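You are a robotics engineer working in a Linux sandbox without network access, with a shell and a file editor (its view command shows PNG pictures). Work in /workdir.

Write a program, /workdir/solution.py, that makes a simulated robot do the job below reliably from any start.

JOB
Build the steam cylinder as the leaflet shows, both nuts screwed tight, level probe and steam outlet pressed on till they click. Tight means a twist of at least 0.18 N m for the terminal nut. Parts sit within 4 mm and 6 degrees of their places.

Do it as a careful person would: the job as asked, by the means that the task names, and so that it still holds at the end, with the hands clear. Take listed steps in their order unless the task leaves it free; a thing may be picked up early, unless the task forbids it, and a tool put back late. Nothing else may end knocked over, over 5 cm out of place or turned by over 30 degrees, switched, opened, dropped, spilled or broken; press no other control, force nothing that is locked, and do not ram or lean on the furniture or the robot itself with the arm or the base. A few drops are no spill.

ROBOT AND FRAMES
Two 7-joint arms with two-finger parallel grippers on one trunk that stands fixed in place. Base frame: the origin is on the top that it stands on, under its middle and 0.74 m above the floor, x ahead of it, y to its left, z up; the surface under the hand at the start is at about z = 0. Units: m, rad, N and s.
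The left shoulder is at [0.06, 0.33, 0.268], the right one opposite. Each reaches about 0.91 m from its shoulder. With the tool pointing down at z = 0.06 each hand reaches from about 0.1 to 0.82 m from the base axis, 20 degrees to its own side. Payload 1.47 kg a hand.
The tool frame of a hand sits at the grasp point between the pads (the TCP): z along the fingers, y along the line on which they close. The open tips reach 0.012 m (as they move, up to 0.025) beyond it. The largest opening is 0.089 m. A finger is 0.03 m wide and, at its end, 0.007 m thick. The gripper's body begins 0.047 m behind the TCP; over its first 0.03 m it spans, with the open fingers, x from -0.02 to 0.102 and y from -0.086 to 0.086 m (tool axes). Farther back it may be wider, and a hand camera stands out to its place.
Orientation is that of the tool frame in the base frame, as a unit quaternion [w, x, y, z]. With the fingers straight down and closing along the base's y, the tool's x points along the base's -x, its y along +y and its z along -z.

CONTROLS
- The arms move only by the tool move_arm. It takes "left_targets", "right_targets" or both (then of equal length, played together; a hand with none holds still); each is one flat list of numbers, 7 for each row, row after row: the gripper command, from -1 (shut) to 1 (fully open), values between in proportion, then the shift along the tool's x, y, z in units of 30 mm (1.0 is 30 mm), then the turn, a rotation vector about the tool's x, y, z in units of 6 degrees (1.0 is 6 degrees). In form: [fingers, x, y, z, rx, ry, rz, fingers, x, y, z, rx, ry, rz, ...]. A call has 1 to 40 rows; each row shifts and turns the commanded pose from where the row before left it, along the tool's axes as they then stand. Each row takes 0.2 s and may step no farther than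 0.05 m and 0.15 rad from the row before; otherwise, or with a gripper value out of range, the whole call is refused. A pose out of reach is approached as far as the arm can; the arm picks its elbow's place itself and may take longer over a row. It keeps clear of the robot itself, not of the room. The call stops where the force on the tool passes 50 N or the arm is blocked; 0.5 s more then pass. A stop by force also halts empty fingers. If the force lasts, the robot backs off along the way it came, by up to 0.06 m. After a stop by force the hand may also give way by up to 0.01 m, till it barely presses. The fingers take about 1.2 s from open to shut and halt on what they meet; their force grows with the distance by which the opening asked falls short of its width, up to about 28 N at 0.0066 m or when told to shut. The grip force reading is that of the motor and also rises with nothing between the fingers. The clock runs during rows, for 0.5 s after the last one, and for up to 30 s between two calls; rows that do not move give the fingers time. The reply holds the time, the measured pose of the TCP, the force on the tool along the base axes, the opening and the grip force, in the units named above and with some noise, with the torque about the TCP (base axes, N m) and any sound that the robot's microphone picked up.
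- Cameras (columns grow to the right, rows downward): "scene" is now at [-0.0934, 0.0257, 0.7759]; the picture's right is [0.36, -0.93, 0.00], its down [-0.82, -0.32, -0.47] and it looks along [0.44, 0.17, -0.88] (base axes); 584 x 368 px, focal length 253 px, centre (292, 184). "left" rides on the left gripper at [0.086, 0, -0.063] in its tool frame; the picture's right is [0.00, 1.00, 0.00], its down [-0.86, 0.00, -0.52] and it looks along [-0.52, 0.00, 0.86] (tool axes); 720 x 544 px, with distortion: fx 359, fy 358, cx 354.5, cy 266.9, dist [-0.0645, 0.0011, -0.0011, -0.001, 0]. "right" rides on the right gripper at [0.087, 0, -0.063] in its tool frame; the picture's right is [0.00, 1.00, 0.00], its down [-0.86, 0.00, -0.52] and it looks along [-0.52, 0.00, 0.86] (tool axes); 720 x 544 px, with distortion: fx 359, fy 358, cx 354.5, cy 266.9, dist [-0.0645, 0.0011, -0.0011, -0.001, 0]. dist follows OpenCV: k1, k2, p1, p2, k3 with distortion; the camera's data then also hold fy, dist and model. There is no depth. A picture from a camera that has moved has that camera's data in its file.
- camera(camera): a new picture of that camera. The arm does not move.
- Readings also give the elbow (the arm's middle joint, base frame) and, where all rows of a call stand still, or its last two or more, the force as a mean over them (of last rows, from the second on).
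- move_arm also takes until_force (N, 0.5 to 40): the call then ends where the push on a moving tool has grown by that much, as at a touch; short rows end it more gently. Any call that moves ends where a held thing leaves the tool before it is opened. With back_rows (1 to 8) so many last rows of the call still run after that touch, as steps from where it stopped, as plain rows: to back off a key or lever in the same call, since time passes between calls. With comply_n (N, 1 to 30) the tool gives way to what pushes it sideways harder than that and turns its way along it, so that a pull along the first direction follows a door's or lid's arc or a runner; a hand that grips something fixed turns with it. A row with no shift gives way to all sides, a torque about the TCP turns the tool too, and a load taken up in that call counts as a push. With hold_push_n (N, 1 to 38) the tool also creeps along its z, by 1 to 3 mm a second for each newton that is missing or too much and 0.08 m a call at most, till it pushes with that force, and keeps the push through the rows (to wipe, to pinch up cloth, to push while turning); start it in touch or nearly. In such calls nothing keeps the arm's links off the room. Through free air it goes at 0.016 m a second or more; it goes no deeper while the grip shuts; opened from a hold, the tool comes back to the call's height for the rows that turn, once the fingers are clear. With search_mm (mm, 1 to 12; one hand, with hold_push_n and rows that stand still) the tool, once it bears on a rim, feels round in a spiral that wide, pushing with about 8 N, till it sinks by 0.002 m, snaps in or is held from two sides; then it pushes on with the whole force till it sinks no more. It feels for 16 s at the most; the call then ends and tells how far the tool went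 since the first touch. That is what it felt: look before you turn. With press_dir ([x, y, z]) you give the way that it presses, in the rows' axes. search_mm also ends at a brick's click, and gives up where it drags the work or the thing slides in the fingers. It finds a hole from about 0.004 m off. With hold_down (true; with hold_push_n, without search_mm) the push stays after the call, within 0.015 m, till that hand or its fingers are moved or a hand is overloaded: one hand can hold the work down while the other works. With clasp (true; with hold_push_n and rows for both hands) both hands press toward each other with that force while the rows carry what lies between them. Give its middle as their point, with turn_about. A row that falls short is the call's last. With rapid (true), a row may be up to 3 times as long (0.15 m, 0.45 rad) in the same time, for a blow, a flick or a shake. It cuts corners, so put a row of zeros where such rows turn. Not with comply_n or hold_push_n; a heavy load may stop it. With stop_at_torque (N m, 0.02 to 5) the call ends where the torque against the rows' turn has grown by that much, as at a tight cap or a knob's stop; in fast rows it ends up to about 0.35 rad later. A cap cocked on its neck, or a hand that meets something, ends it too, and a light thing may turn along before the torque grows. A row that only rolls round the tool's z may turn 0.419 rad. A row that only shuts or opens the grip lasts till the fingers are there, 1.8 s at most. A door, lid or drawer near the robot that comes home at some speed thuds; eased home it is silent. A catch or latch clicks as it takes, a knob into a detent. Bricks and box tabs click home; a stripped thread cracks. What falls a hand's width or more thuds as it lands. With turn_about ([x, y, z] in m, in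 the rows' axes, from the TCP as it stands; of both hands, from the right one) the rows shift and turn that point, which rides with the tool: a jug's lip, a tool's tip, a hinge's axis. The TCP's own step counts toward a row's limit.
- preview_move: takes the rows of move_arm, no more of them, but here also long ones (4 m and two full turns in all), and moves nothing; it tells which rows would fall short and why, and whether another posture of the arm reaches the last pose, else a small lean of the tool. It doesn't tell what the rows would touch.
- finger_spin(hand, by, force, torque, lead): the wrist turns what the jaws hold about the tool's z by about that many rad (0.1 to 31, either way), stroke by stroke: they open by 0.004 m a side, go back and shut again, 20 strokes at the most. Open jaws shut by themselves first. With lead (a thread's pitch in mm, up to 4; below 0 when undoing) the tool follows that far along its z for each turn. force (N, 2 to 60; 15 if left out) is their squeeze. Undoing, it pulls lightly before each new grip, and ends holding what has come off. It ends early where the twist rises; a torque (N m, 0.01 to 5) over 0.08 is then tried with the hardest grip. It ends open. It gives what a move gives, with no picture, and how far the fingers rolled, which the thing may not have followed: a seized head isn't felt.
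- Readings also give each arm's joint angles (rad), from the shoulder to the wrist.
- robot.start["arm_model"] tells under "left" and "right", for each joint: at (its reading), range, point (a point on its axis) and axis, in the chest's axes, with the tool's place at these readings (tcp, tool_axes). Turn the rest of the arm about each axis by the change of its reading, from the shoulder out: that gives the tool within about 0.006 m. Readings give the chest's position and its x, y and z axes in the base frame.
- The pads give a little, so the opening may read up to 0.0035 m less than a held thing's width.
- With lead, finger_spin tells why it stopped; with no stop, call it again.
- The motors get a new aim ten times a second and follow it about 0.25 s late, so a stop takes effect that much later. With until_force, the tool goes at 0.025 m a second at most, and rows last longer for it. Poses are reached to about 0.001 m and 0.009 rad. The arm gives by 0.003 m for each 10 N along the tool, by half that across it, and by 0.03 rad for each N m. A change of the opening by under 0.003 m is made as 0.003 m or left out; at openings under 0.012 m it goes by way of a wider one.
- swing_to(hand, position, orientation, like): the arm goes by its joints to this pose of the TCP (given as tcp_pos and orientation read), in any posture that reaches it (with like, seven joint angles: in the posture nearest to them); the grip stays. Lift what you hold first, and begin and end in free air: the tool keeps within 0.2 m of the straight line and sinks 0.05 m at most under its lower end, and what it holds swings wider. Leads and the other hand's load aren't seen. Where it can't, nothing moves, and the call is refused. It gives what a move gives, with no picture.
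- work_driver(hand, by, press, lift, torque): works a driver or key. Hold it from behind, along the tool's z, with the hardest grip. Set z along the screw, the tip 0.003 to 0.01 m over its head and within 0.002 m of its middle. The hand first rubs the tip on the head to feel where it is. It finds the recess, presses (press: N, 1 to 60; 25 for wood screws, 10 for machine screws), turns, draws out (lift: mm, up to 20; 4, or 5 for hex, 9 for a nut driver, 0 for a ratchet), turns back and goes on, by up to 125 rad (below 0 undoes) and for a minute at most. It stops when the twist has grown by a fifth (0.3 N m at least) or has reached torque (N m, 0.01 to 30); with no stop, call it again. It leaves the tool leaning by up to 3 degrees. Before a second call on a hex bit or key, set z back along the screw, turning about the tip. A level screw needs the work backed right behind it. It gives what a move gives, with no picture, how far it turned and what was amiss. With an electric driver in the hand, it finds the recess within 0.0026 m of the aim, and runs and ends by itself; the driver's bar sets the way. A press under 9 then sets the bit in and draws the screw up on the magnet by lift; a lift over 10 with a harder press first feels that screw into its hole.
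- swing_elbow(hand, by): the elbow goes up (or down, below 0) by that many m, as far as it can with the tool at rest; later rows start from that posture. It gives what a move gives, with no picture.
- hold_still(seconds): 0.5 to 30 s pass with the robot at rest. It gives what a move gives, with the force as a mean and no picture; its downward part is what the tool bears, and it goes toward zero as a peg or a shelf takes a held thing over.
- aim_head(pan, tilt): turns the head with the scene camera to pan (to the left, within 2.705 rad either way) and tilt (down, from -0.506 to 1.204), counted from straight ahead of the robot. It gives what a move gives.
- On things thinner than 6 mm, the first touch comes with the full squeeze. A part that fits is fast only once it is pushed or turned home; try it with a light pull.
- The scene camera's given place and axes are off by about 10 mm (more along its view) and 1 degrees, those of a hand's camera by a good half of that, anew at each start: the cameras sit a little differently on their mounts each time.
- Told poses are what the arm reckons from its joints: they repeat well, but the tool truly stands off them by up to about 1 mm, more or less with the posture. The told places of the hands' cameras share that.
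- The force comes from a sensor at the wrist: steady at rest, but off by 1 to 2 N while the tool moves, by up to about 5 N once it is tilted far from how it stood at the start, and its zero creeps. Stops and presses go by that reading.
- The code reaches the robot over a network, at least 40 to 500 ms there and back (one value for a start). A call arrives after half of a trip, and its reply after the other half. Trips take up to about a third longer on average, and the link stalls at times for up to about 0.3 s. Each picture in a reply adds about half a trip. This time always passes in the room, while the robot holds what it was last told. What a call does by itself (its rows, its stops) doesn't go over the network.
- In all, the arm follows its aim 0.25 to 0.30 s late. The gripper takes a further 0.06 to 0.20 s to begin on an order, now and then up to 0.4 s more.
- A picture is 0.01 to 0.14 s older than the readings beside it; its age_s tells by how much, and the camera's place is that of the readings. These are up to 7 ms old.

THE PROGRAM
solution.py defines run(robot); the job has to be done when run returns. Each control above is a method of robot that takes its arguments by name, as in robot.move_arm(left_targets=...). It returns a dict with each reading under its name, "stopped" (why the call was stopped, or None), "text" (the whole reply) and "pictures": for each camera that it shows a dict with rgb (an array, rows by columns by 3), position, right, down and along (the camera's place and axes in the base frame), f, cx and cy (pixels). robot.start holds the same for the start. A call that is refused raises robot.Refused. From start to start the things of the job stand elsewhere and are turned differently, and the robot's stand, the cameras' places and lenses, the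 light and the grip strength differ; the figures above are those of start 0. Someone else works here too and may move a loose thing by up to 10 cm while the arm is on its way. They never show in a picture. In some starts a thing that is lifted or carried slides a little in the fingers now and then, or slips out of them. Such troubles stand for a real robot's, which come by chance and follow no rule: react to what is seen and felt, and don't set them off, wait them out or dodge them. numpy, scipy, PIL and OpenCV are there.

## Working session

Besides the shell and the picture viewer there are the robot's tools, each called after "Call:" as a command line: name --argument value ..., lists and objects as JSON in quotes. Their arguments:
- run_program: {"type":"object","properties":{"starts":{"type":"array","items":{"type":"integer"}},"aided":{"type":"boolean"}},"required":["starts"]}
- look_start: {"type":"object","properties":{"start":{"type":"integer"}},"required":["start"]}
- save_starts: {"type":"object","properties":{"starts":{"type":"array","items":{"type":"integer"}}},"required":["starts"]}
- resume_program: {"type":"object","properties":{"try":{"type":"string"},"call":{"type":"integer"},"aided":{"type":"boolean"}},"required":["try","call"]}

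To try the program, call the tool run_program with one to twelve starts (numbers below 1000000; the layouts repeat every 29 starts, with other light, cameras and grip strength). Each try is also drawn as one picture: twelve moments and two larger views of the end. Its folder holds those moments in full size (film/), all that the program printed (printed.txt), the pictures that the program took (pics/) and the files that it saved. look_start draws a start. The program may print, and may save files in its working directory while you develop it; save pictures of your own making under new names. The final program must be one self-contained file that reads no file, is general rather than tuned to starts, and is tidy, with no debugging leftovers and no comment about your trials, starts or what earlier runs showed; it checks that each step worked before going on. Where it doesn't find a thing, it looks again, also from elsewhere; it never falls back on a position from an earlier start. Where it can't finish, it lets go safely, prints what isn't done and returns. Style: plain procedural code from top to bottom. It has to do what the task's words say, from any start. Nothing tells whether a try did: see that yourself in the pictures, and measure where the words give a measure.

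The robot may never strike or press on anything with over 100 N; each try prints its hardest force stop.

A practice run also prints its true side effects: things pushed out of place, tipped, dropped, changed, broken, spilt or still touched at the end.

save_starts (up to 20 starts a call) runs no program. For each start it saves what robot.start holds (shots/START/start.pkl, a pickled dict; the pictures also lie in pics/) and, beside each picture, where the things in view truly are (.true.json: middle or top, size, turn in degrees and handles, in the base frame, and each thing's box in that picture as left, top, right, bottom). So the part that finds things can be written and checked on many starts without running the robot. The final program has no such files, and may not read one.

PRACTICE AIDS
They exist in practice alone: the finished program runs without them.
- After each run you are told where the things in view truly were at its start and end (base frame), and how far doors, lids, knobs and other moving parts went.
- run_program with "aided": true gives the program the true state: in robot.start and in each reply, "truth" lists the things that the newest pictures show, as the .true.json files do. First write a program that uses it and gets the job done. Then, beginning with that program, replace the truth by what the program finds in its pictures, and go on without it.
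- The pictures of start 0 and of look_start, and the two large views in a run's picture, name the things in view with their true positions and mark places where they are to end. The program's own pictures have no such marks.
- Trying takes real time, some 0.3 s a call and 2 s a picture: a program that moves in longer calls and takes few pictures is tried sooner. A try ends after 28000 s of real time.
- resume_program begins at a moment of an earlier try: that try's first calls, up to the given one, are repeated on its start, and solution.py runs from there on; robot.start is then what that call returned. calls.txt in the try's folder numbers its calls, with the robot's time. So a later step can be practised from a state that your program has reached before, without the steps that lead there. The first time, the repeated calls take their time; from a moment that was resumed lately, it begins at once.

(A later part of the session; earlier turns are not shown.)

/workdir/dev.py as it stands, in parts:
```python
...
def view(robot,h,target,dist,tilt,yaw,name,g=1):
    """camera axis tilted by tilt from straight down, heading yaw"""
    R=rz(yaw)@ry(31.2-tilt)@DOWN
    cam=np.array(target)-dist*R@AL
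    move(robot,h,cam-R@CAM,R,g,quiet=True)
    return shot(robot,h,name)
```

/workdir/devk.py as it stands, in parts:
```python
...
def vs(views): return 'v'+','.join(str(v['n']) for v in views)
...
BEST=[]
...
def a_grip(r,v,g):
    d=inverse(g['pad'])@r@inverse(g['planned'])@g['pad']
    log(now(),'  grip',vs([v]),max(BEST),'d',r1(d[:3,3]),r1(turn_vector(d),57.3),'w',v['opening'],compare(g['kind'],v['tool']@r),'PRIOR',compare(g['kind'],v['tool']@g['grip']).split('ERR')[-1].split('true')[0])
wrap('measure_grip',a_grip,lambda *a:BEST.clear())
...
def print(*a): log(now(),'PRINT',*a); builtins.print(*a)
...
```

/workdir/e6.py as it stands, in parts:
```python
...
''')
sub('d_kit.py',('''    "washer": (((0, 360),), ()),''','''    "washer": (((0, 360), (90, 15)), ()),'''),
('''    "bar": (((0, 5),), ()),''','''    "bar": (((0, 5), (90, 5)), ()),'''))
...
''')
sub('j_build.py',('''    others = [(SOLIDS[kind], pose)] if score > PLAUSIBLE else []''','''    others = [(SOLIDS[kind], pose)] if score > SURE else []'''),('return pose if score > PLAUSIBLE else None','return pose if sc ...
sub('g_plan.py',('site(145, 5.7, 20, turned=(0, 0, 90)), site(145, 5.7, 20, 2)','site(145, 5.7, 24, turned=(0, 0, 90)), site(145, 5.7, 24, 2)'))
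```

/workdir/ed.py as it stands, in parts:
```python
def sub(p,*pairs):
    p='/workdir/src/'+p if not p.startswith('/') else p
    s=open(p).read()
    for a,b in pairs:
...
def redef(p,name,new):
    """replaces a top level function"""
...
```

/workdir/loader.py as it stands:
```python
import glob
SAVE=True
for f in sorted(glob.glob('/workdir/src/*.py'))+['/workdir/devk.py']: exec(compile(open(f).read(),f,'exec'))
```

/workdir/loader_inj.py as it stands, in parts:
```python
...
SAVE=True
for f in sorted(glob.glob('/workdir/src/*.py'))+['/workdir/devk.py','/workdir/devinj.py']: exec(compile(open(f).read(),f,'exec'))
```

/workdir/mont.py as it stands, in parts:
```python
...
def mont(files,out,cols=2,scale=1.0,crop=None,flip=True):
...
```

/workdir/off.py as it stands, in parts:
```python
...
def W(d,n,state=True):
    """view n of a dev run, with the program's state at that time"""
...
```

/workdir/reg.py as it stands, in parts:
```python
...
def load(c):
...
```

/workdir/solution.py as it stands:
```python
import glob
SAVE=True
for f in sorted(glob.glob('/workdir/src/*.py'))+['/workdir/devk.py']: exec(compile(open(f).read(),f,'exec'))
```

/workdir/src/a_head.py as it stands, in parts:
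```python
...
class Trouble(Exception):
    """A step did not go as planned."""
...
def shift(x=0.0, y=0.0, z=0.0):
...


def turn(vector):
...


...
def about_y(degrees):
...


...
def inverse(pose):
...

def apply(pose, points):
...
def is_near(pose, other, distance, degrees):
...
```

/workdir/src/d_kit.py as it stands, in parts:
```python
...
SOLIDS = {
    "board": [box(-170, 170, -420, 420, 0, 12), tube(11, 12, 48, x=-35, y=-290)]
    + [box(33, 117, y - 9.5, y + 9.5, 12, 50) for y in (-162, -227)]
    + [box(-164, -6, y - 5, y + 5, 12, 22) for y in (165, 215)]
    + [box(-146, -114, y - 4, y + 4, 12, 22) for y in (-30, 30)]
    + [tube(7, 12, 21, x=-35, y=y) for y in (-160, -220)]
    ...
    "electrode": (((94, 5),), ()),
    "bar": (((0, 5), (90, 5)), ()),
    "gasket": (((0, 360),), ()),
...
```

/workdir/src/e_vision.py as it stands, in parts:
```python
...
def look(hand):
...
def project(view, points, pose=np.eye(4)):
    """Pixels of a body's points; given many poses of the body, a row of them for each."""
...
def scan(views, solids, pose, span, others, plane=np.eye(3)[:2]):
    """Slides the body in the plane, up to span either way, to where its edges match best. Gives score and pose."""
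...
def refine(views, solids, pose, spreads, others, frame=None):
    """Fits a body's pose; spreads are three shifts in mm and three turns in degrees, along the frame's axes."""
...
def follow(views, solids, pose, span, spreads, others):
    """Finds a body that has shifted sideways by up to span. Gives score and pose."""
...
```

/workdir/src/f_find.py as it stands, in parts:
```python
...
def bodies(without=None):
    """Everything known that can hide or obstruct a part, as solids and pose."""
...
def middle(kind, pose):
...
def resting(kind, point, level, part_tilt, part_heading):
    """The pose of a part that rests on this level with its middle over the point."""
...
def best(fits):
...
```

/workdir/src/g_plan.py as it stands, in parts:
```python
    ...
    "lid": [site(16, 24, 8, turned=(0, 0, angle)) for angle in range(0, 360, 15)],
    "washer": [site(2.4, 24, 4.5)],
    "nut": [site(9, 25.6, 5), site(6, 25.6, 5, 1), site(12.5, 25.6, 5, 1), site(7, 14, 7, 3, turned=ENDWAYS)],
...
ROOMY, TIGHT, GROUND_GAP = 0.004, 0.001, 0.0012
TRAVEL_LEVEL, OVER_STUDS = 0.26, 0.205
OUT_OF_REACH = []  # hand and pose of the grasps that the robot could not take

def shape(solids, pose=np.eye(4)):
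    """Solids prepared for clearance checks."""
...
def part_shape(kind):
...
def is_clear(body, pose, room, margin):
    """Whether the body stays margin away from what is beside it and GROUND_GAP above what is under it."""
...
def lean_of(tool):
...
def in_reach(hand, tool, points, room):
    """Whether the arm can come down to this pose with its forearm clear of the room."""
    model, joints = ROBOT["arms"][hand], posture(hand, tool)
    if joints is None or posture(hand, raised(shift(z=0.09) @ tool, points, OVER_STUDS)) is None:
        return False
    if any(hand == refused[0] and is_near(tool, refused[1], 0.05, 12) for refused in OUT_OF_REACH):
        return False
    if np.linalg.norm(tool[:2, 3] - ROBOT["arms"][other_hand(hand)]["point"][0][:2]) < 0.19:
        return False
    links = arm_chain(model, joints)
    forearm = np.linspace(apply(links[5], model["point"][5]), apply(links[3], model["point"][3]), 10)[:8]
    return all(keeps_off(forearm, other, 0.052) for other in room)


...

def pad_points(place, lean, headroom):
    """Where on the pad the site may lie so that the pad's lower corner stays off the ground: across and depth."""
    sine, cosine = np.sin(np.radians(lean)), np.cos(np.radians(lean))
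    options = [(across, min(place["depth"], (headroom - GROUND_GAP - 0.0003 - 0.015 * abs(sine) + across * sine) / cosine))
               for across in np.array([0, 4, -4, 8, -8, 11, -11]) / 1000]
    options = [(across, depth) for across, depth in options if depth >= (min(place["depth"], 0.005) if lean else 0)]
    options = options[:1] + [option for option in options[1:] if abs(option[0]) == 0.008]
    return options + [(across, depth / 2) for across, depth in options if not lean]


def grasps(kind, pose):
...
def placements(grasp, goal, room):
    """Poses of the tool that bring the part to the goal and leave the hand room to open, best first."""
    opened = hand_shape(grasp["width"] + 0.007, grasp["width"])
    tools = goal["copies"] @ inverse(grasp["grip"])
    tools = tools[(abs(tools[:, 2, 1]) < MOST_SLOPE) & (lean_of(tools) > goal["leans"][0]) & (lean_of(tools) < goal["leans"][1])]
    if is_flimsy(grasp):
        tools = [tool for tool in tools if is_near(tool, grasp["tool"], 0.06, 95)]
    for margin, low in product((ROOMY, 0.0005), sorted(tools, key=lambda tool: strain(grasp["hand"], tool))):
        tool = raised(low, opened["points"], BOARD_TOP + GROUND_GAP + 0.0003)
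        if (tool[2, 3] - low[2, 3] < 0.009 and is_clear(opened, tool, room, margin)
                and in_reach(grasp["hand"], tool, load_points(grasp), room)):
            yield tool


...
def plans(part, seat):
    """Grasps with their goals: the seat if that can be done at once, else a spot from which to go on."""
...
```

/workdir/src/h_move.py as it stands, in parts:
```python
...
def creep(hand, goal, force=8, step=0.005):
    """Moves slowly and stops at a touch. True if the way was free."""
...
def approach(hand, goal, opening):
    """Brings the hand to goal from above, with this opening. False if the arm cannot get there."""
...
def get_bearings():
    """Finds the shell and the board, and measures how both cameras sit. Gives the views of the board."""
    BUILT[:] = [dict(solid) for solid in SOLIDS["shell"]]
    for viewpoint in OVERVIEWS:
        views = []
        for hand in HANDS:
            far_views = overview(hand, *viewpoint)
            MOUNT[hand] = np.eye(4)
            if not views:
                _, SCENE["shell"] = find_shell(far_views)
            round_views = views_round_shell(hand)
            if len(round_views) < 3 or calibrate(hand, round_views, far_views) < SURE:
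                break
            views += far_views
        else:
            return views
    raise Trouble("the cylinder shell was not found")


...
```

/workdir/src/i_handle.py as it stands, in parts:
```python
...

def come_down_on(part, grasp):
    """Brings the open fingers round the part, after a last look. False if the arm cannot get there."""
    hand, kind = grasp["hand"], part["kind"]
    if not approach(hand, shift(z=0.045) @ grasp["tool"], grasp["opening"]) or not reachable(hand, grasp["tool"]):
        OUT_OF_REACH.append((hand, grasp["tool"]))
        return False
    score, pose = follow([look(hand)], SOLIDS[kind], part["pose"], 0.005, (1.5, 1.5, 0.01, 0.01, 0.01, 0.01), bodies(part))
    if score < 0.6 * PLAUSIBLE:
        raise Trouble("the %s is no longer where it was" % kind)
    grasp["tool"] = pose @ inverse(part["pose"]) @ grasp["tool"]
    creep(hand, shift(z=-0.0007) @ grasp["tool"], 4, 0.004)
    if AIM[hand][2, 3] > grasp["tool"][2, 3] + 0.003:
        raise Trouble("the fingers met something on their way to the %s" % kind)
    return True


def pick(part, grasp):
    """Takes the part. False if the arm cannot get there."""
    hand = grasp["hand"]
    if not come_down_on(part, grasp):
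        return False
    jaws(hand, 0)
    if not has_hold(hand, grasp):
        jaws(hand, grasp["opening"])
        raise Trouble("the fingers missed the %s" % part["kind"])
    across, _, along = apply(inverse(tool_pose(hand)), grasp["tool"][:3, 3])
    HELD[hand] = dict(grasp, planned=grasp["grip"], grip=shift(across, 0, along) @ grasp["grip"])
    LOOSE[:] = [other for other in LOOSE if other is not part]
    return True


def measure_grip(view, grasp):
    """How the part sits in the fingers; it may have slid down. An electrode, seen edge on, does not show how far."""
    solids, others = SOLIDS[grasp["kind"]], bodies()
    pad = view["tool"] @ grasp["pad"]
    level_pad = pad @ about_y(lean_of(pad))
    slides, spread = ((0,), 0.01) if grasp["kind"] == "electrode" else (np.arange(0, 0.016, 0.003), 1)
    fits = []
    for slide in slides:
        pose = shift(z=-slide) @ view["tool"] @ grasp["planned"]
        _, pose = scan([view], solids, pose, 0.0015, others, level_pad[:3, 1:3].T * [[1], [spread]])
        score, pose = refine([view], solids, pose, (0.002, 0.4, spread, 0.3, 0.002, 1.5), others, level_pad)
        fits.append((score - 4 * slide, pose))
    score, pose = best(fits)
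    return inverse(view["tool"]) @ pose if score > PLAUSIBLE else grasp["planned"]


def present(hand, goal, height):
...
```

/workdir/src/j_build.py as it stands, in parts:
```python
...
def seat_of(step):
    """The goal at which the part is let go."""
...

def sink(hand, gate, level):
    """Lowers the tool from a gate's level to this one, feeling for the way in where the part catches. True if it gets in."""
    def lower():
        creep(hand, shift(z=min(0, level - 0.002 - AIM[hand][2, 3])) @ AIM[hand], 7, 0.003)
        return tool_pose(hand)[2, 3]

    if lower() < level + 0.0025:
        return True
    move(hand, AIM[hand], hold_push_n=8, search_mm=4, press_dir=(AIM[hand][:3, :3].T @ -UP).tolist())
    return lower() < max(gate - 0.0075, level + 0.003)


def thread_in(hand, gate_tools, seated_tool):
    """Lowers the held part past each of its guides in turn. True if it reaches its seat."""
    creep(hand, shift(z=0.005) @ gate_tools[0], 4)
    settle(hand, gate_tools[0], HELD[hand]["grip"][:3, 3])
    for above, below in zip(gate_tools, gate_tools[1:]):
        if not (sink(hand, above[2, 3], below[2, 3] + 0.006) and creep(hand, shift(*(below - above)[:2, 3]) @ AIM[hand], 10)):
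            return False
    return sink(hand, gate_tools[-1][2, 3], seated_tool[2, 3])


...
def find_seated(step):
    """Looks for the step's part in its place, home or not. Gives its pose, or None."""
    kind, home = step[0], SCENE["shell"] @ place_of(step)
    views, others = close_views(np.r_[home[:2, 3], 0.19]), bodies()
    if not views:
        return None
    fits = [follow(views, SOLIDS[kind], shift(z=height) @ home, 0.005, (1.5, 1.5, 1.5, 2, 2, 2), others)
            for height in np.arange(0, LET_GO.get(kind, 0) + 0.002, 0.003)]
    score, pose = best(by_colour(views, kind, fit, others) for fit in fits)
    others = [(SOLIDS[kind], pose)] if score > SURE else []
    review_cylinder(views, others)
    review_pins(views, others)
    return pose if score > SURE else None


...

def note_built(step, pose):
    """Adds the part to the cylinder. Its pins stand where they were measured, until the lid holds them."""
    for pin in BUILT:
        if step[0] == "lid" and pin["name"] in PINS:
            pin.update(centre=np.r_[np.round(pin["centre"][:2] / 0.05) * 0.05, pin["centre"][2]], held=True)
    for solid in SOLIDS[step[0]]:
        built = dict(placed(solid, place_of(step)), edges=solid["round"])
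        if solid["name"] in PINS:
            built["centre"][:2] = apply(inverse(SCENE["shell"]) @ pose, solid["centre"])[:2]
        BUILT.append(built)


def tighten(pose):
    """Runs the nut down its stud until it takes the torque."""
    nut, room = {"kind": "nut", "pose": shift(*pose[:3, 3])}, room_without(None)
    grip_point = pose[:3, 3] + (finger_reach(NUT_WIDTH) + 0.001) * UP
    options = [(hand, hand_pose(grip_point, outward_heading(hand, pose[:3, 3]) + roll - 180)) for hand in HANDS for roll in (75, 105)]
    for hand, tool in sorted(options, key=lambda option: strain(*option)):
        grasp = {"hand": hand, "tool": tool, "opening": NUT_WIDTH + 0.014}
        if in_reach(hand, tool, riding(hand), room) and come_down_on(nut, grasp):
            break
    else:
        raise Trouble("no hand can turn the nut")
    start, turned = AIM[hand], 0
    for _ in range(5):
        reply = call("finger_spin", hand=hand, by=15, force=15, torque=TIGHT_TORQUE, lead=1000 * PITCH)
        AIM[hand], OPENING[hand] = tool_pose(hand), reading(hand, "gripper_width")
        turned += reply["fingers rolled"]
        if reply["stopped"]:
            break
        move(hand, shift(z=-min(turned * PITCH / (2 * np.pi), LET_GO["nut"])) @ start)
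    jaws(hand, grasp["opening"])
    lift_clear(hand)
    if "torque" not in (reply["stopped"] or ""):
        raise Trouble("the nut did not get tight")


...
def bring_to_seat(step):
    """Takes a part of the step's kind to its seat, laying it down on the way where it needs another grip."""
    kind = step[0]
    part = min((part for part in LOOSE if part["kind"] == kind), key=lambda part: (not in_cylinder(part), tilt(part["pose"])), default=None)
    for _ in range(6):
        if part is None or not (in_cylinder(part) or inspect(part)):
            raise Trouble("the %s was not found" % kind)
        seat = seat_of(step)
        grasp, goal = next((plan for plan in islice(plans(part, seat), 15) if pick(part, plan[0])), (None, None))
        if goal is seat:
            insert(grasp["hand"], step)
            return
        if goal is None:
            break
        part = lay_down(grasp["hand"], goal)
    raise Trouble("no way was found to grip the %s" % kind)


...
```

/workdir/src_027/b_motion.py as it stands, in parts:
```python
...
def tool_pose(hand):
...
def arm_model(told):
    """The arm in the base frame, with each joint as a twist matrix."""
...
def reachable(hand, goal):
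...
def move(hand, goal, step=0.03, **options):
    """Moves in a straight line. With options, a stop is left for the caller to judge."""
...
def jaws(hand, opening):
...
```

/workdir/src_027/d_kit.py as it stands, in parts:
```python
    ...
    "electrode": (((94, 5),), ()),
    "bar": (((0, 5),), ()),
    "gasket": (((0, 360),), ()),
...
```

```bash
cd /workdir; grep -B8 -A16 -m1 "search_mm" runs/022_start68/log.txt | cut -c1-240; grep -B5 -A3 -m1 "search_mm" runs/023_start112/log.txt | cut -c1-240; cat > t43.py <<'E'
from off import *
ims=[]
for d,n in (('027.136',56),('027.136',57),('027.136',58)):
    v=W(d,n); g=HELD[v['hand']]; p=v['tool']@measure_grip(v,g)
    u=project(v,apply(SCENE['shell'],[0,.05,.06]))[0].astype(int)
    im=v['lens']['rgb'][u[1]-70:u[1]+130,u[0]-60:u[0]+60,::-1]; ims.append(cv2.resize(im,None,fx=4,fy=4,interpolation=cv2.INTER_CUBIC))
v=W('027.136',38); u=project(v,apply(SCENE['shell'],[0,0,.05]))[0].astype(int)
im=v['lens']['rgb'][u[1]-70:u[1]+70,u[0]-80:u[0]+80,::-1]; ims.append(cv2.resize(im,None,fx=5,fy=5,interpolation=cv2.INTER_CUBIC))
mont(ims,'o.png',4,flip=False)
E
python3 t43.py
```

```text
 236.9   22 #115   review v25,26 [355.0, 79.4, 0.3] -0.1 p[0.6, 0.4] [[0.355, 0.08, 0.081]]
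 236.9   22 #115   seated v25,26 0.44 dz 0.9 electrode [355.1, 128.2, 104.9] t1.5 h91 ERR [0.1, 0.2, 0.9] true t1 y-90
 236.9   22 #115 STEP 2 electrode
 254.2   23 #124   identify v27,28 0.43 electrode [429.0, -147.6, 92.1] t1.9 h90 ERR [-1.0, -0.6, 0.1] true t1 y-90
 254.2   23 #124   grasp right y-180 l0 [429.1, -149.9, 161.7] w 0.0057 open 0.0197 pad [0.0, 0.0, 4.6]
 264.1   23 #130   follow v29 0.50 d [0.0, -0.1, 0.0] electrode [429.0, -147.6, 92.1] t1.9 h90 ERR [-1.0, -0.6, 0.1] true t1 y-90
 286.4   23 #138   grip v30 [35.0] d [0.0, 1.2, 0.1] [0.4, -0.0, -0.6] w 0.0056 electrode [355.6, 28.8, 156.9] t0.5 h91 ERR [2.6, -1.2, 24.9] true t0 y-94 PRIOR  [2.6, -0.4, 25.0] 
 286.4   23 #138   review v30 [354.1, 79.4, -0.2] -0.0 p[0.8, 0.2] c[0.4, 48.1] s[0.2, 47.5] [[0.355, 0.08, 0.081]]
     312.1   23 #144 move_ r {'hold_push_n': 8, 'search_mm': 4} p [351.9, 30.3, 197.5] y-181 l-0 q [35, 1, 17, 121, -1, 58, 52] F [1.4, 0.6, 7.6] w 0.0056 the right tool went since the first touch: [-0.0034, 0.0003, -0.0005]
 313.6   23 #145   sink False dz 23.9 F [0.1, 0.4, 1.0]
 317.1   24 #148   grip v31 [37.0] d [0.0, -0.0, -0.4] [0.6, -0.0, 0.4] w 0.0056 electrode [354.0, 30.3, 155.7] t1.0 h90 ERR [1.0, 0.3, 22.7] true t1 y-90 PRIOR  [1.0, -0.4, 22.3] 
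 317.1   24 #148   review v31 [353.9, 79.4, 0.0] -0.1 p[0.8, 0.2] c[0.4, 48.1] s[-0.3, 48.2] [[0.355, 0.08, 0.081]]
     340.6   24 #152 move_ r {'hold_push_n': 8, 'search_mm': 4} p [356.2, 29.6, 195.6] y-182 l-0 q [34, 1, 17, 121, -1, 58, 54] F [2.0, 1.5, 7.2] w 0.0056 the right tool went since the first touch: [-0.0001, -0.0011, -0.001]
 342.2   24 #153   sink False dz 22.3 F [-0.5, 0.4, 1.0]
 345.7   24 #156   grip v32 [35.0] d [-0.0, 0.3, 3.6] [-0.3, 0.0, 0.7] w 0.0056 electrode [353.9, 30.5, 152.5] t1.0 h89 ERR [2.9, -0.5, 18.5] true t0 y-89 PRIOR  [2.9, 0.1, 22.2] 
 345.7   24 #156   review v32 [353.6, 79.1, -0.1] -0.0 p[0.8, 0.3] c[0.4, 48.2] s[-0.4, 48.2] [[0.355, 0.08, 0.081]]
     370.4   24 #161 move_ r {'hold_push_n': 8, 'search_mm': 4} p [356.7, 27.2, 194.4] y-180 l-0 q [33, 1, 17, 122, -1, 57, 51] F [1.3, 1.4, 7.1] w 0.0056 the right tool went since the first touch: [0.0018, -0.0034, -0.0013]
 371.9   24 #162   sink False dz 17.7 F [-0.5, 1.1, 1.3]
 374.2   24 #163 PRINT Trying again: the electrode does not go into its place
 374.2   24 #163 STEP 2 electrode
 405.5   25 #177   seated v33,34 0.13 None
 436.7   26 #194   identify v39,40 0.44 electrode [425.0, -147.9, 91.9] t2.3 h90 ERR [-1.0, -0.9, -0.1] true t2 y-90
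 436.7   37 #194 stock 10 of 10 e[425, -149] t2 l[440, 269] t0 g[270, 270] t0 b[224, 79] t0 o[131, -128] t101 p[215, -311] t90 w[319, -81] t0 w[319, -141] t0 n[306, -38] t0 n[278, -236] t0
 462.2   38 #202   identify v41,42 0.46 electrode [425.0, -148.0, 92.1] t2.2 h90 ERR [-1.0, -1.0, 0.1] true t2 y-90
 462.2   38 #202   grasp right y-180 l0 [425.1, -150.6, 161.6] w 0.0057 open 0.0197 pad [0.0, 0.0, 4.6]
 214.6   25 #127   identify v27,28 0.45 electrode [430.7, -48.0, 92.7] t1.8 h90 ERR [0.7, -1.0, 0.7] true t1 y-90
 214.6   25 #127   grasp right y-180 l0 [430.9, -50.1, 162.2] w 0.0057 open 0.0197 pad [0.0, 0.0, 4.6]
 222.4   25 #133   follow v29 0.45 d [-0.2, 0.1, 0.0] electrode [430.5, -47.9, 92.7] t1.8 h90 ERR [0.5, -0.9, 0.7] true t1 y-90
 239.5   25 #141   grip v30 0.33 d [-0.0, 1.9, 0.0] [0.7, -0.0, 0.1] w 0.0055 electrode [355.7, 128.6, 169.0] t0.7 h90 ERR [0.7, -1.4, -0.0] true t0 y-90 PRIOR  [0.4, -0.4, 0.2] 
 239.5   25 #141   review v30 [355.3, 178.8, 0.3] 0.0 p[-0.1, -0.6] c[0.2, 52.6] s[0.4, 53.7] [[0.355, 0.18, 0.081]]
     264.8   25 #147 move_ r {'hold_push_n': 8, 'search_mm': 4} p [355.7, 128.4, 173.3] y-180 l-1 q [55, 17, 3, 105, -1, 58, 58] F [-1.1, 2.1, 6.2] w 0.0055 the right tool went since the first touch: [-0.0001, -0.0024, -0.0008]
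 265.6   25 #148   sink True dz -0.7 F [-1.8, 1.3, 9.3]
 279.3   26 #156   review v31,32 [355.6, 180.6, 0.0] 0.2 p[-0.1, -0.6] c[0.2, 52.6] s[0.4, 53.7] [[0.355, 0.18, 0.081]]
 279.3   26 #156   seated v31,32 0.46 dz 0.9 electrode [355.2, 129.3, 104.9] t1.1 h90 ERR [0.2, 0.3, 0.9] true t1 y-90
```

View /workdir/o.png

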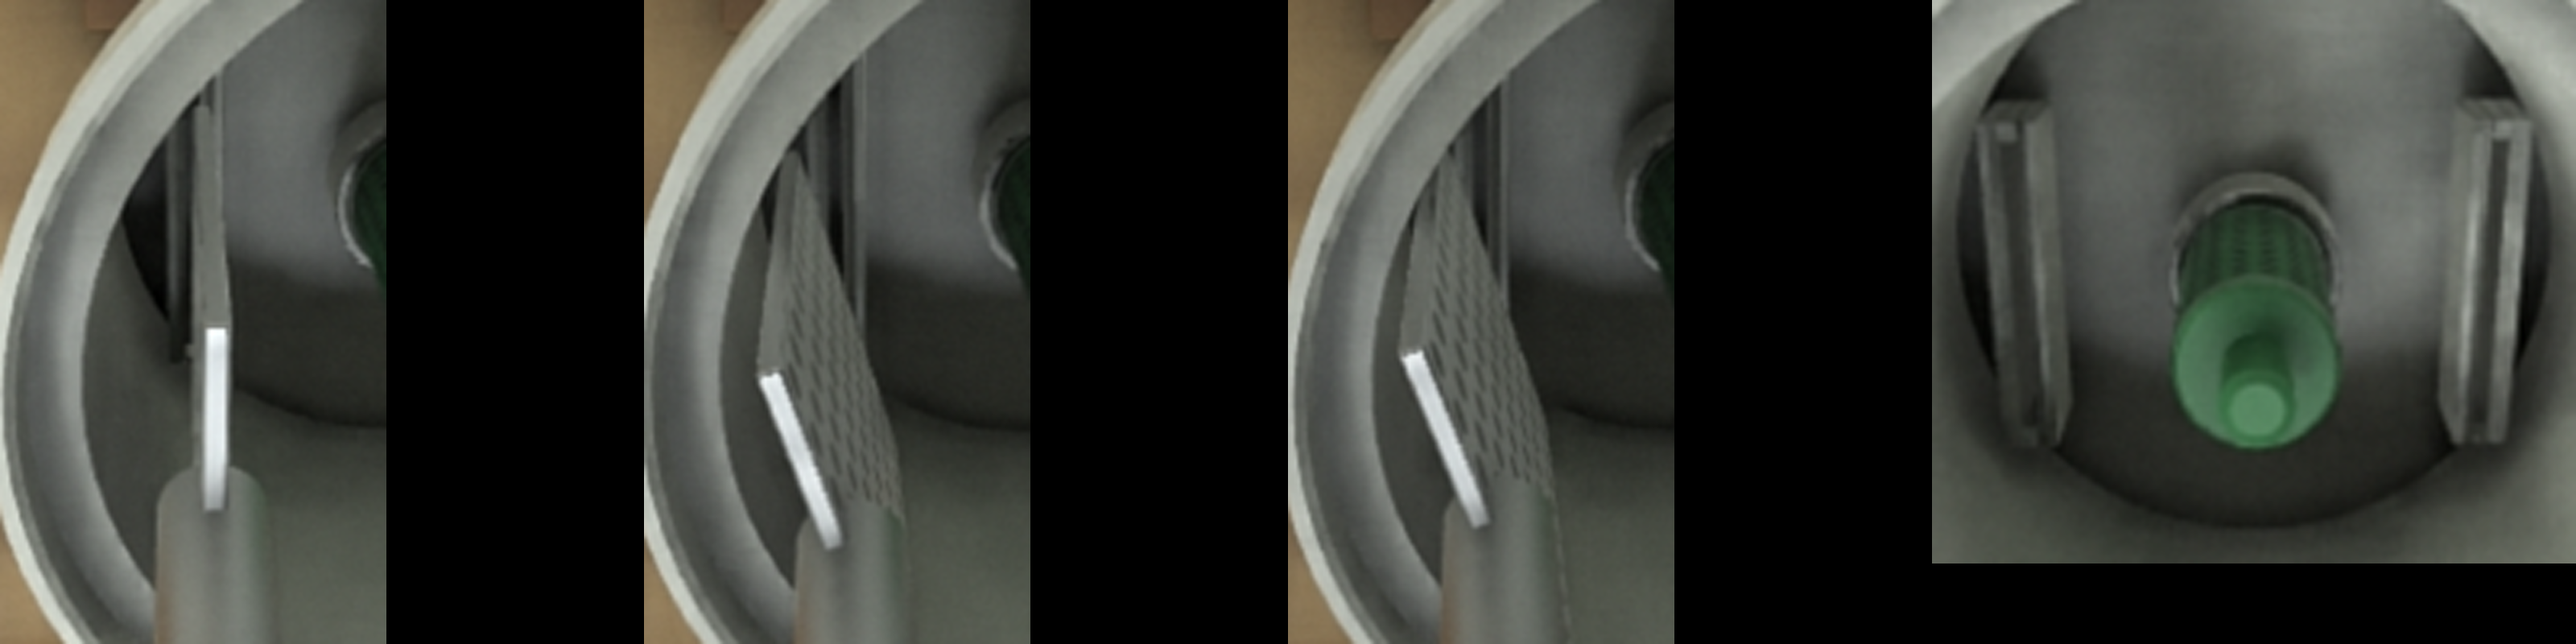

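```bash
cd /workdir; python3 - <<'E'
from ed import *
redef('i_handle.py','measure_grip','''
def measure_grip(view, grasp):
    """How the part sits in the fingers; it may have slid down. An electrode, seen edge on, does not show that."""
    if grasp["kind"] == "electrode":
        return grasp["grip"]
    solids, others = SOLIDS[grasp["kind"]], bodies()
    pad = view["tool"] @ grasp["pad"]
    level_pad = pad @ about_y(lean_of(pad))
    fits = []
    for slide in np.arange(0, 0.016, 0.003):
        _, pose = scan([view], solids, shift(z=-slide) @ view["tool"] @ grasp["planned"], 0.0015, others, level_pad[:3, 1:3].T)
        score, pose = refine([view], solids, pose, (0.002, 0.4, 1, 0.3, 0.002, 1.5), others, level_pad)
        fits.append((score - 4 * slide, pose))
    score, pose = best(fits)
    return inverse(view["tool"]) @ pose if score > PLAUSIBLE else grasp["planned"]
''')
redef('j_build.py','sink','''
def sink(hand, gate, level):
    """Lowers the tool from a gate's level to this one, feeling for the way in where the part catches. True if it gets in."""
    def gets_below(height):
        creep(hand, shift(z=min(0, level - 0.002 - AIM[hand][2, 3])) @ AIM[hand], 7, 0.003)
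        return tool_pose(hand)[2, 3] < height

    start, inside = AIM[hand], max(gate - 0.0075, level + 0.003)
    if HELD[hand]["kind"] != "electrode":
        if gets_below(level + 0.0025):
            return True
        move(hand, AIM[hand], hold_push_n=8, search_mm=4, press_dir=(AIM[hand][:3, :3].T @ -UP).tolist())
        return gets_below(inside)
    # An electrode would turn in the fingers if it were dragged, so it is lifted between tries.
    for x, y in ((0, 0.002), (0, -0.002), (0.002, 0), (-0.002, 0), (0, 0)):
        if gets_below(inside):
            return True
        move(hand, shift(z=start[2, 3] - AIM[hand][2, 3]) @ AIM[hand], 0.005)
        move(hand, shift(x, y) @ start)
    return False
''')
sub('/workdir/devk.py',("vs([v]),max(BEST),","vs([v]),max(BEST+[0]),"))
E
grep -n "sink \|grip v" runs/026_start1*/log.txt | grep -A1 "electrode" | cut -c1-220 | head -30
```

```text
runs/026_start124/log.txt:18: 178.5   19 #82   grip v24 0.44 d [-0.0, 1.3, 0.0] [0.3, 0.0, 0.8] w 0.0056 electrode [356.2, 228.2, 169.5] t0.4 h89 ERR [0.2, -0.8, 0.5] true t0 y-90 PRIOR  [0.2, 0.1, 1.4] 
runs/026_start124/log.txt:20: 187.3   19 #87   sink True dz -0.5 F [-0.7, -0.1, 3.1]
runs/026_start124/log.txt:27: 243.3   21 #113   grip v30 0.43 d [-0.0, 2.3, -0.0] [0.4, 0.0, 0.1] w 0.0056 electrode [356.8, 126.9, 170.1] t0.5 h90 ERR [-0.2, -2.1, 0.1] true t0 y-90 PRIOR  [-0.0, -0.2, 0.5] 
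runs/026_start124/log.txt:29: 251.4   21 #117   sink True dz 0.4 F [0.0, 0.0, 0.6]
--
runs/026_start133/log.txt:18: 180.7   20 #85   grip v24 0.48 d [0.0, -0.8, -0.0] [-0.4, -0.0, -0.2] w 0.0055 electrode [356.6, 131.6, 169.5] t0.3 h90 ERR [1.6, -0.4, -0.5] true t0 y-90 PRIOR  [1.2, -0.8, -0.0] 
runs/026_start133/log.txt:20: 189.2   20 #90   sink True dz -0.0 F [-0.2, 0.0, 2.5]
runs/026_start133/log.txt:27: 247.7   22 #117   grip v30 0.46 d [0.0, -1.0, -0.0] [-0.4, 0.0, -0.2] w 0.0055 electrode [355.8, 31.7, 169.6] t0.3 h90 ERR [0.8, -0.3, -0.4] true t0 y-91 PRIOR  [0.9, -0.9, -0.1] 
runs/026_start133/log.txt:29: 254.4   22 #120   sink True dz -0.0 F [-1.5, -1.3, 3.7]
--
runs/026_start142/log.txt:18: 180.7   19 #91   grip v24 0.42 d [-0.0, 0.2, -0.0] [-0.1, -0.0, 0.3] w 0.0057 electrode [355.8, 227.9, 169.7] t0.2 h90 ERR [0.8, -0.1, -0.3] true t0 y-90 PRIOR  [0.8, 0.3, 0.1] 
runs/026_start142/log.txt:20: 188.9   19 #96   sink True dz -0.2 F [-0.3, 0.4, 1.0]
runs/026_start142/log.txt:27: 242.1   20 #122   grip v30 0.49 d [0.0, 1.3, -0.0] [-0.0, 0.0, -0.8] w 0.0057 electrode [355.6, 127.5, 169.9] t0.2 h91 ERR [-1.4, -1.5, -0.1] true t0 y-90 PRIOR  [-1.6, -0.1, 0.7] 
runs/026_start142/log.txt:29: 248.6   20 #125   sink True dz -0.2 F [-0.5, -0.2, 2.2]
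--
runs/026_start144/log.txt:32: 233.8   23 #108   grip v28 0.37 d [0.0, 0.9, -0.0] [0.0, -0.0, -0.8] w 0.0057 electrode [355.7, 227.4, 169.9] t0.1 h91 ERR [0.7, -1.6, -0.1] true t0 y-90 PRIOR  [0.3, -0.7, 0.4] 
runs/026_start144/log.txt:34: 242.7   23 #113   sink True dz -0.5 F [0.4, -0.3, 1.1]
runs/026_start144/log.txt:41: 298.7   25 #139   grip v34 0.37 d [-0.0, 1.6, -0.0] [-0.1, 0.0, 1.2] w 0.0057 electrode [354.2, 126.4, 169.2] t0.2 h89 ERR [0.2, -1.6, -0.8] true t0 y-90 PRIOR  [-0.1, 0.1, 0.2] 
runs/026_start144/log.txt:43: 307.7   25 #144   sink True dz -0.5 F [-0.5, -0.1, 0.8]
```

```bash
cd /workdir; for d in runs/027_start*; do echo $d; grep "PRINT" $d/log.txt | grep -v injected | sed 's/.*PRINT //' | uniq -c | awk '{$1=$1};1' | tr '\n' ';' | sed 's/the //g; s/does not/!/g; s/was not found/NF/g; s/in its place//g; s/into its place//g'; echo; done; grep -A25 "Traceback" runs/027_start137/log.txt | head -40 | cut -c1-170
```

```text
runs/027_start129
3 right hand met something on its way;1 right hand was stopped: stopped in row 8 (right hand): force on tool passed its limit at 50 N (readings are from after stop); commanded pose is now measured one;1 right hand was stopped: stopped in row 8 (right hand): force on tool passed its limit at 51 N (readings are from after stop); commanded pose is now measured one;1 right hand was stopped: stopped in row 8 (right hand): force on tool passed its limit at 50 N (readings are from after stop); commanded pose is now measured one;3 gasket NF;3 lid ! go ;1 washer ! sit ;4 washer NF;4 nut NF;1 probe ! sit ;2 probe NF;1 outlet ! sit ;2 no way was found to grip outlet;
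runs/027_start130
4 electrode NF;3 lid NF;1 washer ! sit ;2 washer NF;1 nut NF;1 no way was found to grip nut;2 nut NF;1 probe ! sit ;2 probe NF;1 outlet ! sit ;2 outlet NF;
runs/027_start131
2 electrode NF;1 fingers missed electrode;1 electrode NF;1 gasket ! sit ;
runs/027_start134
1 electrode cannot be brought to its place in this grip;4 no way was found to grip electrode;3 lid ! go ;7 fingers met something on their way to washer;3 fingers met something on their way to nut;1 nut ! sit ;2 fingers met something on their way to nut;1 fingers met something on their way to probe;1 probe ! sit ;1 probe NF;1 outlet ! sit ;1 no way was found to grip outlet;1 outlet NF;
runs/027_start136
1 electrode ! go ;2 right hand met something on its way;1 bar NF;1 bar is no longer where it was;1 right hand was stopped: stopped in row 1 (right hand): held thing left tool; commanded pose is now measured one;3 lid NF;1 washer has slipped;1 washer ! sit ;1 washer NF;3 no way was found to grip nut;4 fingers met something on their way to probe;1 outlet NF;1 outlet ! sit ;1 fingers met something on their way to outlet;
runs/027_start137
3 electrode NF;1 fingers missed electrode;3 fingers met something on their way to bar;2 no way was found to grip gasket;1 gasket NF;3 lid NF;5 fingers met something on their way to washer;2 washer NF;1 fingers met something on their way to washer;1 probe ! sit ;2 probe NF;1 outlet ! sit ;1 no way was found to grip outlet;1 outlet NF;
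Traceback (most recent call last):
  File "/workdir/devinj.py", line 30, in run
    do_step(i,k>0 or failed); failed=False; log(now(),'RESULT',step[0],'ok',k); break
    ~~~~~~~^^^^^^^^^^^^^^^^^
  File "/workdir/devk.py", line 18, in g
    r=f(*a,**k)
  File "/workdir/src/j_build.py", line 178, in do_step
    bring_to_seat(step)
    ~~~~~~~~~~~~~^^^^^^
  File "/workdir/src/j_build.py", line 158, in bring_to_seat
    insert(grasp["hand"], step)
    ~~~~~~^^^^^^^^^^^^^^^^^^^^^
  File "/workdir/src/j_build.py", line 51, in insert
    view, tool = present(hand, seat, next(gates(step))[2] - seat["pose"][2, 3] + HOVER.get(step[0], 0.022))
                                     ~~~~^^^^^^^^^^^^^
  File "/workdir/src/j_build.py", line 22, in gates
    yield apply(SCENE["shell"], [*np.mean([solid["centre"][:2] for solid in guides], axis=0), top_of(guides[0])])
                                ^^^^^^^^^^^^^^^^^^^^^^^^^^^^^^^^^^^^^^^^^^^^^^^^^^^^^^^^^^^^^^^^^^^^^^^^^^^^^^^^
TypeError: Value after * must be an iterable, not numpy.float64

5501.5  553 #2877 STEP 10 probe
5524.4  554 #2889   review v845,846 [355.9, 180.2, 0.4] -0.3  [[0.355, 0.18, 0.081]]
5524.4  554 #2889   seated v845,846 0.04 None
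5558.0  558 #2905   identify v851,852 0.53 probe [207.8, -169.6, 19.9] t90.0 h83 ERR [0.8, -0.6, -0.1] true t90 y-7
5558.0  558 #2905 stock 2 of 2 o[240, -130] t101 p[210, -153] t90
5565.3  559 #2909   identify v853,854 0.53 probe [207.5, -169.6, 19.8] t90.0 h83 ERR [0.5, -0.6, -0.2] true t90 y-7
```

```bash
cd /workdir; cat > t44.py <<'E'
# share of random resting poses without a plan
from off import *
st=pickle.load(open('shots/0/start.pkl','rb')); ROBOT.update(now=dict(st)); ROBOT['arms']={h:arm_model(st['arm_model'][h]) for h in HANDS}
def setup(i,d='runs/026_start133'):
    m,w,sc,b,lo,_,_=pickle.load(open('%s/state%02d.pkl'%(d,i),'rb')); SCENE.update(sc); BUILT[:]=b; LOOSE[:]=lo
def samples(i,t,zone,n,seed=0):
    rng=np.random.default_rng(seed); k=STEPS[i][0]; c=0
    while c<n:
        setup(i); LOOSE[:]=[p for p in LOOSE if p['kind']!=k]
        if zone=='lid': r,lev=.07*rng.random()**.5,.1476
        elif zone=='near': r,lev=rng.uniform(.08,.13),.012
        a=rng.uniform(0,6.283); pt=apply(SCENE['shell'],[r*np.cos(a),r*np.sin(a),0]) if zone!='board' else apply(SCENE['board'],[rng.uniform(-.15,.15),rng.uniform(-.38,.3),0])
        pose=resting(k,pt,.012 if zone=='board' else lev,t,rng.uniform(0,360))
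        room=[shape(*b) for b in bodies()]
        if is_clear(part_shape(k),shift(z=.002)@pose,room,.0005):
            c+=1; part={'kind':k,'pose':pose}; LOOSE.append(part); yield part
if __name__=='__main__':
  for i,t,zone in eval(sys.argv[1]):
    o=[];t0=time.time();n=12
    for part in samples(i,t,zone,n):
        p=next(plans(part,seat_of(STEPS[i])),None)
        if p is None: o.append((apply(inverse(SCENE['shell']),middle(part['kind'],part['pose']))[:2]*1000).round().astype(int).tolist())
    print(STEPS[i][0],t,zone,'%d/%d'%(len(o),n),o,'%.0f s'%(time.time()-t0),flush=True)
E
export OMP_NUM_THREADS=1; timeout 560 python3 t44.py "[(7,0,'near'),(7,0,'lid'),(7,0,'board'),(9,0,'near'),(9,0,'lid'),(9,180,'lid'),(9,180,'near'),(9,180,'board'),(7,90,'board')]" > a.txt & timeout 560 python3 t44.py "[(3,0,'board'),(3,0,'near'),(10,90,'lid'),(10,90,'near'),(10,90,'board'),(11,101,'lid'),(11,101,'near'),(11,101,'board'),(0,90,'board')]" > b.txt; wait; cat a.txt b.txt
```

```text
washer 0 near 12/12 [[-14, 111], [-14, -109], [51, -116], [120, 26], [-58, 93], [18, 123], [15, 119], [32, 95], [-33, 104], [98, -29], [-10, -100], [95, 84]] 50 s
washer 0 lid 4/12 [[19, -22], [-34, 18], [-12, -22], [-28, 46]] 17 s
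washer 0 board 2/12 [[125, 32], [-117, 49]] 9 s
nut 0 near 0/12 [] 81 s
nut 0 lid 1/12 [[19, -22]] 21 s
nut 180 lid 2/12 [[19, -22], [-34, 18]] 80 s
nut 180 near 3/12 [[32, 95], [98, -29], [-10, -100]] 82 s
nut 180 board 0/12 [] 81 s
washer 90 board 12/12 [[-71, -351], [125, 32], [133, 174], [-138, 118], [12, -176], [-111, 77], [-31, 299], [120, 254], [102, 155], [-133, -150], [-92, -317], [-117, 49]] 10 s
bar 0 board 1/12 [[137, -40]] 4 s
bar 0 near 2/12 [[98, -29], [-58, 96]] 17 s
probe 90 lid 2/12 [[-34, 18], [-28, 46]] 16 s
probe 90 near 4/12 [[-14, -109], [120, 26], [98, -29], [-103, -19]] 20 s
probe 90 board 1/12 [[125, 30]] 8 s
outlet 101 lid 1/12 [[-32, -19]] 37 s
outlet 101 near 2/12 [[-103, -19], [124, -25]] 47 s
outlet 101 board 0/12 [] 16 s
strainer 90 board 1/12 [[123, 33]] 49 s
```

```bash
cd /workdir; python3 - <<'E'
from ed import *
sub('d_kit.py',('''    "bar": (((0, 5), (90, 5)), ()),''','''    "bar": (((0, 5),), ()),'''))
sub('g_plan.py',('OUT_OF_REACH = []  # hand and pose of the grasps that the robot could not take','FAILED = []  # hand and pose of the grasps that have just failed'),
('''any(hand == refused[0] and is_near(tool, refused[1], 0.05, 12) for refused in OUT_OF_REACH)''','''any(hand == failed[0] and is_near(tool, failed[1], 0.05, 12) for failed in FAILED)'''),
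('''        if (tool[2, 3] - low[2, 3] < 0.009 and is_clear(opened, tool, room, margin)
''','''        if (tool[2, 3] - low[2, 3] < (0.02 if grasp["kind"] == "washer" else 0.009) and is_clear(opened, tool, room, margin)
'''))
redef('g_plan.py','pad_points','''
def pad_points(place, lean, headroom):
    """Where on the pad the site may lie so that the pad's lower corner stays off the ground: across and depth."""
    sine, cosine = np.sin(np.radians(lean)), np.cos(np.radians(lean))
    options = [(across, min(place["depth"], (headroom - GROUND_GAP - 0.0003 - 0.015 * abs(sine) + across * sine) / cosine))
               for across in np.array([0, 4, -4, 8, -8, 11, -11]) / 1000]
    options = [(across, depth) for across, depth in options if depth >= (place["least"] if lean else 0)]
    options = options[:1] + [option for option in options[1:] if abs(option[0]) == 0.008]
    return options + [(across, depth / 2) for across, depth in options if not lean]
''')
redef('g_plan.py','site','''
def site(z, width, depth, rank=0, y=0, turned=(0, 0, 0), least=5):
    """A place for the pads, in mm. They close along its y; the tips pass it by depth, or by least when they lean. Rank 0 is best."""
    return {"frame": shift(0, y / 1000, z / 1000) @ turn(np.radians(turned)), "width": width / 1000,
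            "depth": depth / 1000, "least": min(least, depth) / 1000, "rank": rank}
''')
sub('g_plan.py',('"washer": [site(2.4, 24, 4.5)]','"washer": [site(2.4, 24, 4.5), site(3.8, 24, 4.5, 4, least=0)]'))
redef('i_handle.py','come_down_on','''
def come_down_on(part, grasp):
    """Brings the open fingers round the part, after a last look. False if they cannot get there."""
    hand, kind = grasp["hand"], part["kind"]
    if not approach(hand, shift(z=0.045) @ grasp["tool"], grasp["opening"]) or not reachable(hand, grasp["tool"]):
        FAILED.append((hand, grasp["tool"]))
        return False
    score, pose = follow([look(hand)], SOLIDS[kind], part["pose"], 0.005, (1.5, 1.5, 0.01, 0.01, 0.01, 0.01), bodies(part))
    if score < 0.6 * PLAUSIBLE:
        raise Trouble("the %s is no longer where it was" % kind)
    grasp["tool"] = pose @ inverse(part["pose"]) @ grasp["tool"]
    creep(hand, shift(z=-0.0007) @ grasp["tool"], 4, 0.004)
    if AIM[hand][2, 3] > grasp["tool"][2, 3] + 0.003:
        FAILED.append((hand, grasp["tool"]))
        raise Trouble("the fingers met something on their way to the %s" % kind)
    return True
''')
sub('i_handle.py',('''        jaws(hand, grasp["opening"])
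        raise Trouble("the fingers missed''','''        jaws(hand, grasp["opening"])
        FAILED.append((hand, grasp["tool"]))
        raise Trouble("the fingers missed'''),('False if they cannot get there','False if the arm cannot get there'))
sub('j_build.py',('''    raise Trouble("no way was found''','''    FAILED.clear()
    raise Trouble("no way was found'''),('''        raise Trouble("no hand can turn the nut")''','''        FAILED.clear()
        raise Trouble("no hand can turn the nut")'''),('''    note_built(step, pose)


def run''','''    note_built(step, pose)
    FAILED.clear()


def run'''))
E
cat >> t44.py <<'E'
E
sed -i 's/        if p is None: o.append/        if p is not None and len(sys.argv)>2: print("   ",mm(part["pose"]),p[0]["hand"],"lean %.0f"%lean_of(p[0]["tool"]),mm(p[0]["pad"]),"%.1f"%(1000*(finger_reach(p[0]["width"])-p[0]["pad"][2,3])),mm(p[1]["pose"]))\n&/' t44.py
export OMP_NUM_THREADS=1; timeout 560 python3 t44.py "[(7,0,'near'),(7,0,'lid')]" v > a.txt & timeout 560 python3 t44.py "[(7,90,'board'),(7,0,'board')]" v > b.txt; wait; cat a.txt b.txt
```

```text
    [340.5 191.6  12. ] left lean 25 [11.   0.  24.2] 0.7 [ 445.7 -279.1   12. ]
    [341.8 -28.8  12. ] left lean 25 [11.   0.  24.2] 0.7 [ 445.7 -279.1   12. ]
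    [407. -35.  12.] left lean 15 [ 8.   0.  24.4] 0.5 [ 445.7 -279.1   12. ]
    [372.1 204.1  12. ] left lean 15 [ 8.   0.  24.4] 0.5 [ 445.7 -279.1   12. ]
    [368.9 199.8  12. ] left lean 15 [ 8.   0.  24.4] 0.5 [ 445.7 -279.1   12. ]
    [321.6 184.4  12. ] left lean 25 [11.   0.  24.2] 0.7 [ 445.7 -279.1   12. ]
    [449.6 165.1  12. ] left lean 33 [11.   0.  24.7] 0.1 [ 445.7 -279.1   12. ]
washer 0 near 5/12 [[120, 26], [-58, 93], [32, 95], [98, -29], [-10, -100]] 54 s
    [321.2  98.4 147.6] left lean 33 [11.   0.  24.7] 0.1 [ 445.7 -279.1   12. ]
    [314.1 117.1 147.6] right lean 0 [ 0.   0.  24.4] 0.5 [355.6  30.7 162.3]
    [310.5 117.7 147.6] right lean 0 [ 0.   0.  24.4] 0.5 [355.6  30.7 162.3]
    [392.9  49.8 147.6] left lean 0 [ 0.  0. 24.] 0.9 [355.6  30.7 162.3]
    [326.6 126.5 147.6] left lean 0 [ 0.   0.  24.4] 0.4 [355.6  30.7 162.3]
    [379.8  56.9 147.6] left lean 0 [-8.  0. 24.] 0.9 [355.6  30.7 162.3]
    [378.8 113.8 147.6] left lean 0 [-8.   0.  23.7] 1.1 [355.6  30.7 162.3]
    [384.5  69.8 147.6] left lean 0 [ 0.  0. 24.] 0.9 [355.6  30.7 162.3]
    [399.9  68.  147.6] left lean 0 [ 0.  0. 24.] 0.9 [355.6  30.7 162.3]
    [322.2  49.2 147.6] left lean 0 [ 0.  0. 24.] 0.9 [355.6  30.7 162.3]
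washer 0 lid 2/12 [[19, -22], [-12, -22]] 30 s
    [ 284.3 -271.3   24. ] right lean -68 [-11.    0.   23.3] 1.5 [ 445.7 -279.1   12. ]
    [370.4 -96.3  24. ] left lean -68 [-11.    0.   23.3] 1.5 [ 445.7 -279.1   12. ]
    [474.8 334.2  24. ] left lean -68 [-8.   0.  20.4] 4.5 [ 445.7 -279.1   12. ]
    [456.  233.7  24. ] left lean -68 [-8.   0.  20.4] 4.5 [ 445.7 -279.1   12. ]
washer 90 board 8/12 [[125, 32], [133, 174], [-138, 118], [-111, 77], [-31, 299], [-133, -150], [-92, -317], [-117, 49]] 12 s
    [ 286.6 -271.1   12. ] left lean 0 [ 0.  0. 24.] 0.9 [355.6  30.7 162.3]
    [480.  113.3  12. ] left lean 15 [ 8.   0.  24.4] 0.5 [ 445.7 -279.1   12. ]
    [486.9 255.6  12. ] left lean 0 [ 0.  0. 24.] 0.9 [355.6  30.7 162.3]
    [216.4 197.3  12. ] right lean 0 [ 0.  0. 24.] 0.9 [355.6  30.7 162.3]
    [368.4 -95.2  12. ] right lean 0 [ 0.  0. 24.] 0.9 [355.6  30.7 162.3]
    [243.5 157.2  12. ] right lean 0 [-8.  0. 24.] 0.9 [355.6  30.7 162.3]
    [321.6 379.1  12. ] left lean 0 [ 0.  0. 24.] 0.9 [355.6  30.7 162.3]
    [473.3 336.   12. ] left lean 0 [ 0.  0. 24.] 0.9 [355.6  30.7 162.3]
    [456.1 236.1  12. ] left lean 0 [ 0.  0. 24.] 0.9 [355.6  30.7 162.3]
    [223.5 -70.3  12. ] left lean 0 [ 0.  0. 24.] 0.9 [355.6  30.7 162.3]
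    [ 265.3 -237.2   12. ] left lean 0 [ 0.  0. 24.] 0.9 [355.6  30.7 162.3]
washer 0 board 1/12 [[-117, 49]] 11 s
```

```bash
cd /workdir; cat > build.py <<'E'
import glob,re
s='\n\n\n'.join(open(f).read().strip('\n') for f in sorted(glob.glob('/workdir/src/*.py')))+'\n'
open('/workdir/final.py','w').write(s)
E
python3 build.py; python3 -m pyflakes final.py 2>&1 | head; awk '{ if (length($0)>130) n++ } END {print n, NR}' final.py; cat allmock.sh; timeout 570 bash allmock.sh | tail -32
```

```text
python3.13: No module named pyflakes
13 1620
seq 0 28 | xargs -P2 -I{} sh -c 'python3 mock.py {} > /tmp/mock{}.txt 2>&1'
for i in $(seq 0 28); do echo "$(tail -1 /tmp/mock$i.txt) picks $(grep -c ' w[1-9]' /tmp/mock$i.txt) $(grep -h -E 'Trying|Stopped|Not done|Error' /tmp/mock$i.txt | head -2 | tr '\n' ' ')"; done
layout 0 robot time 1149 calls 490 cpu 21 picks 15 
layout 1 robot time 1275 calls 562 cpu 26 picks 17 
layout 2 robot time 1158 calls 490 cpu 20 picks 15 
layout 3 robot time 1213 calls 520 cpu 23 picks 16 
layout 4 robot time 1254 calls 546 cpu 35 picks 18 
layout 5 robot time 1174 calls 502 cpu 20 picks 15 
layout 6 robot time 1163 calls 495 cpu 20 picks 15 
layout 7 robot time 1244 calls 535 cpu 28 picks 17 
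layout 8 robot time 1152 calls 488 cpu 20 picks 15 
layout 9 robot time 1141 calls 483 cpu 20 picks 15 
layout 10 robot time 1183 calls 507 cpu 25 picks 15 
layout 11 robot time 1263 calls 552 cpu 33 picks 17 
layout 12 robot time 1255 calls 548 cpu 36 picks 18 
layout 13 robot time 1166 calls 495 cpu 21 picks 15 
layout 14 robot time 1178 calls 505 cpu 21 picks 15 
layout 15 robot time 1169 calls 503 cpu 22 picks 15 
layout 16 robot time 1241 calls 530 cpu 22 picks 16 
layout 17 robot time 1180 calls 505 cpu 20 picks 15 
layout 18 robot time 1228 calls 534 cpu 22 picks 16 
layout 19 robot time 1227 calls 521 cpu 34 picks 16 
layout 20 robot time 1209 calls 520 cpu 27 picks 16 
layout 21 robot time 1181 calls 505 cpu 21 picks 15 
layout 22 robot time 1130 calls 470 cpu 19 picks 14 
layout 23 robot time 1166 calls 501 cpu 23 picks 15 
layout 24 robot time 1150 calls 488 cpu 23 picks 15 
layout 25 robot time 1207 calls 519 cpu 25 picks 16 
layout 26 robot time 1163 calls 499 cpu 24 picks 15 
layout 27 robot time 1111 calls 468 cpu 20 picks 14 
layout 28 robot time 1150 calls 488 cpu 25 picks 15 
```

```bash
cd /workdir; python3 mock.py 11 dev | tail -2; cp loader.py solution.py; rm -rf src_028; cp -r src src_028
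```

```text
The steam cylinder is built.
layout 11 robot time 1263 calls 552 cpu 39
```

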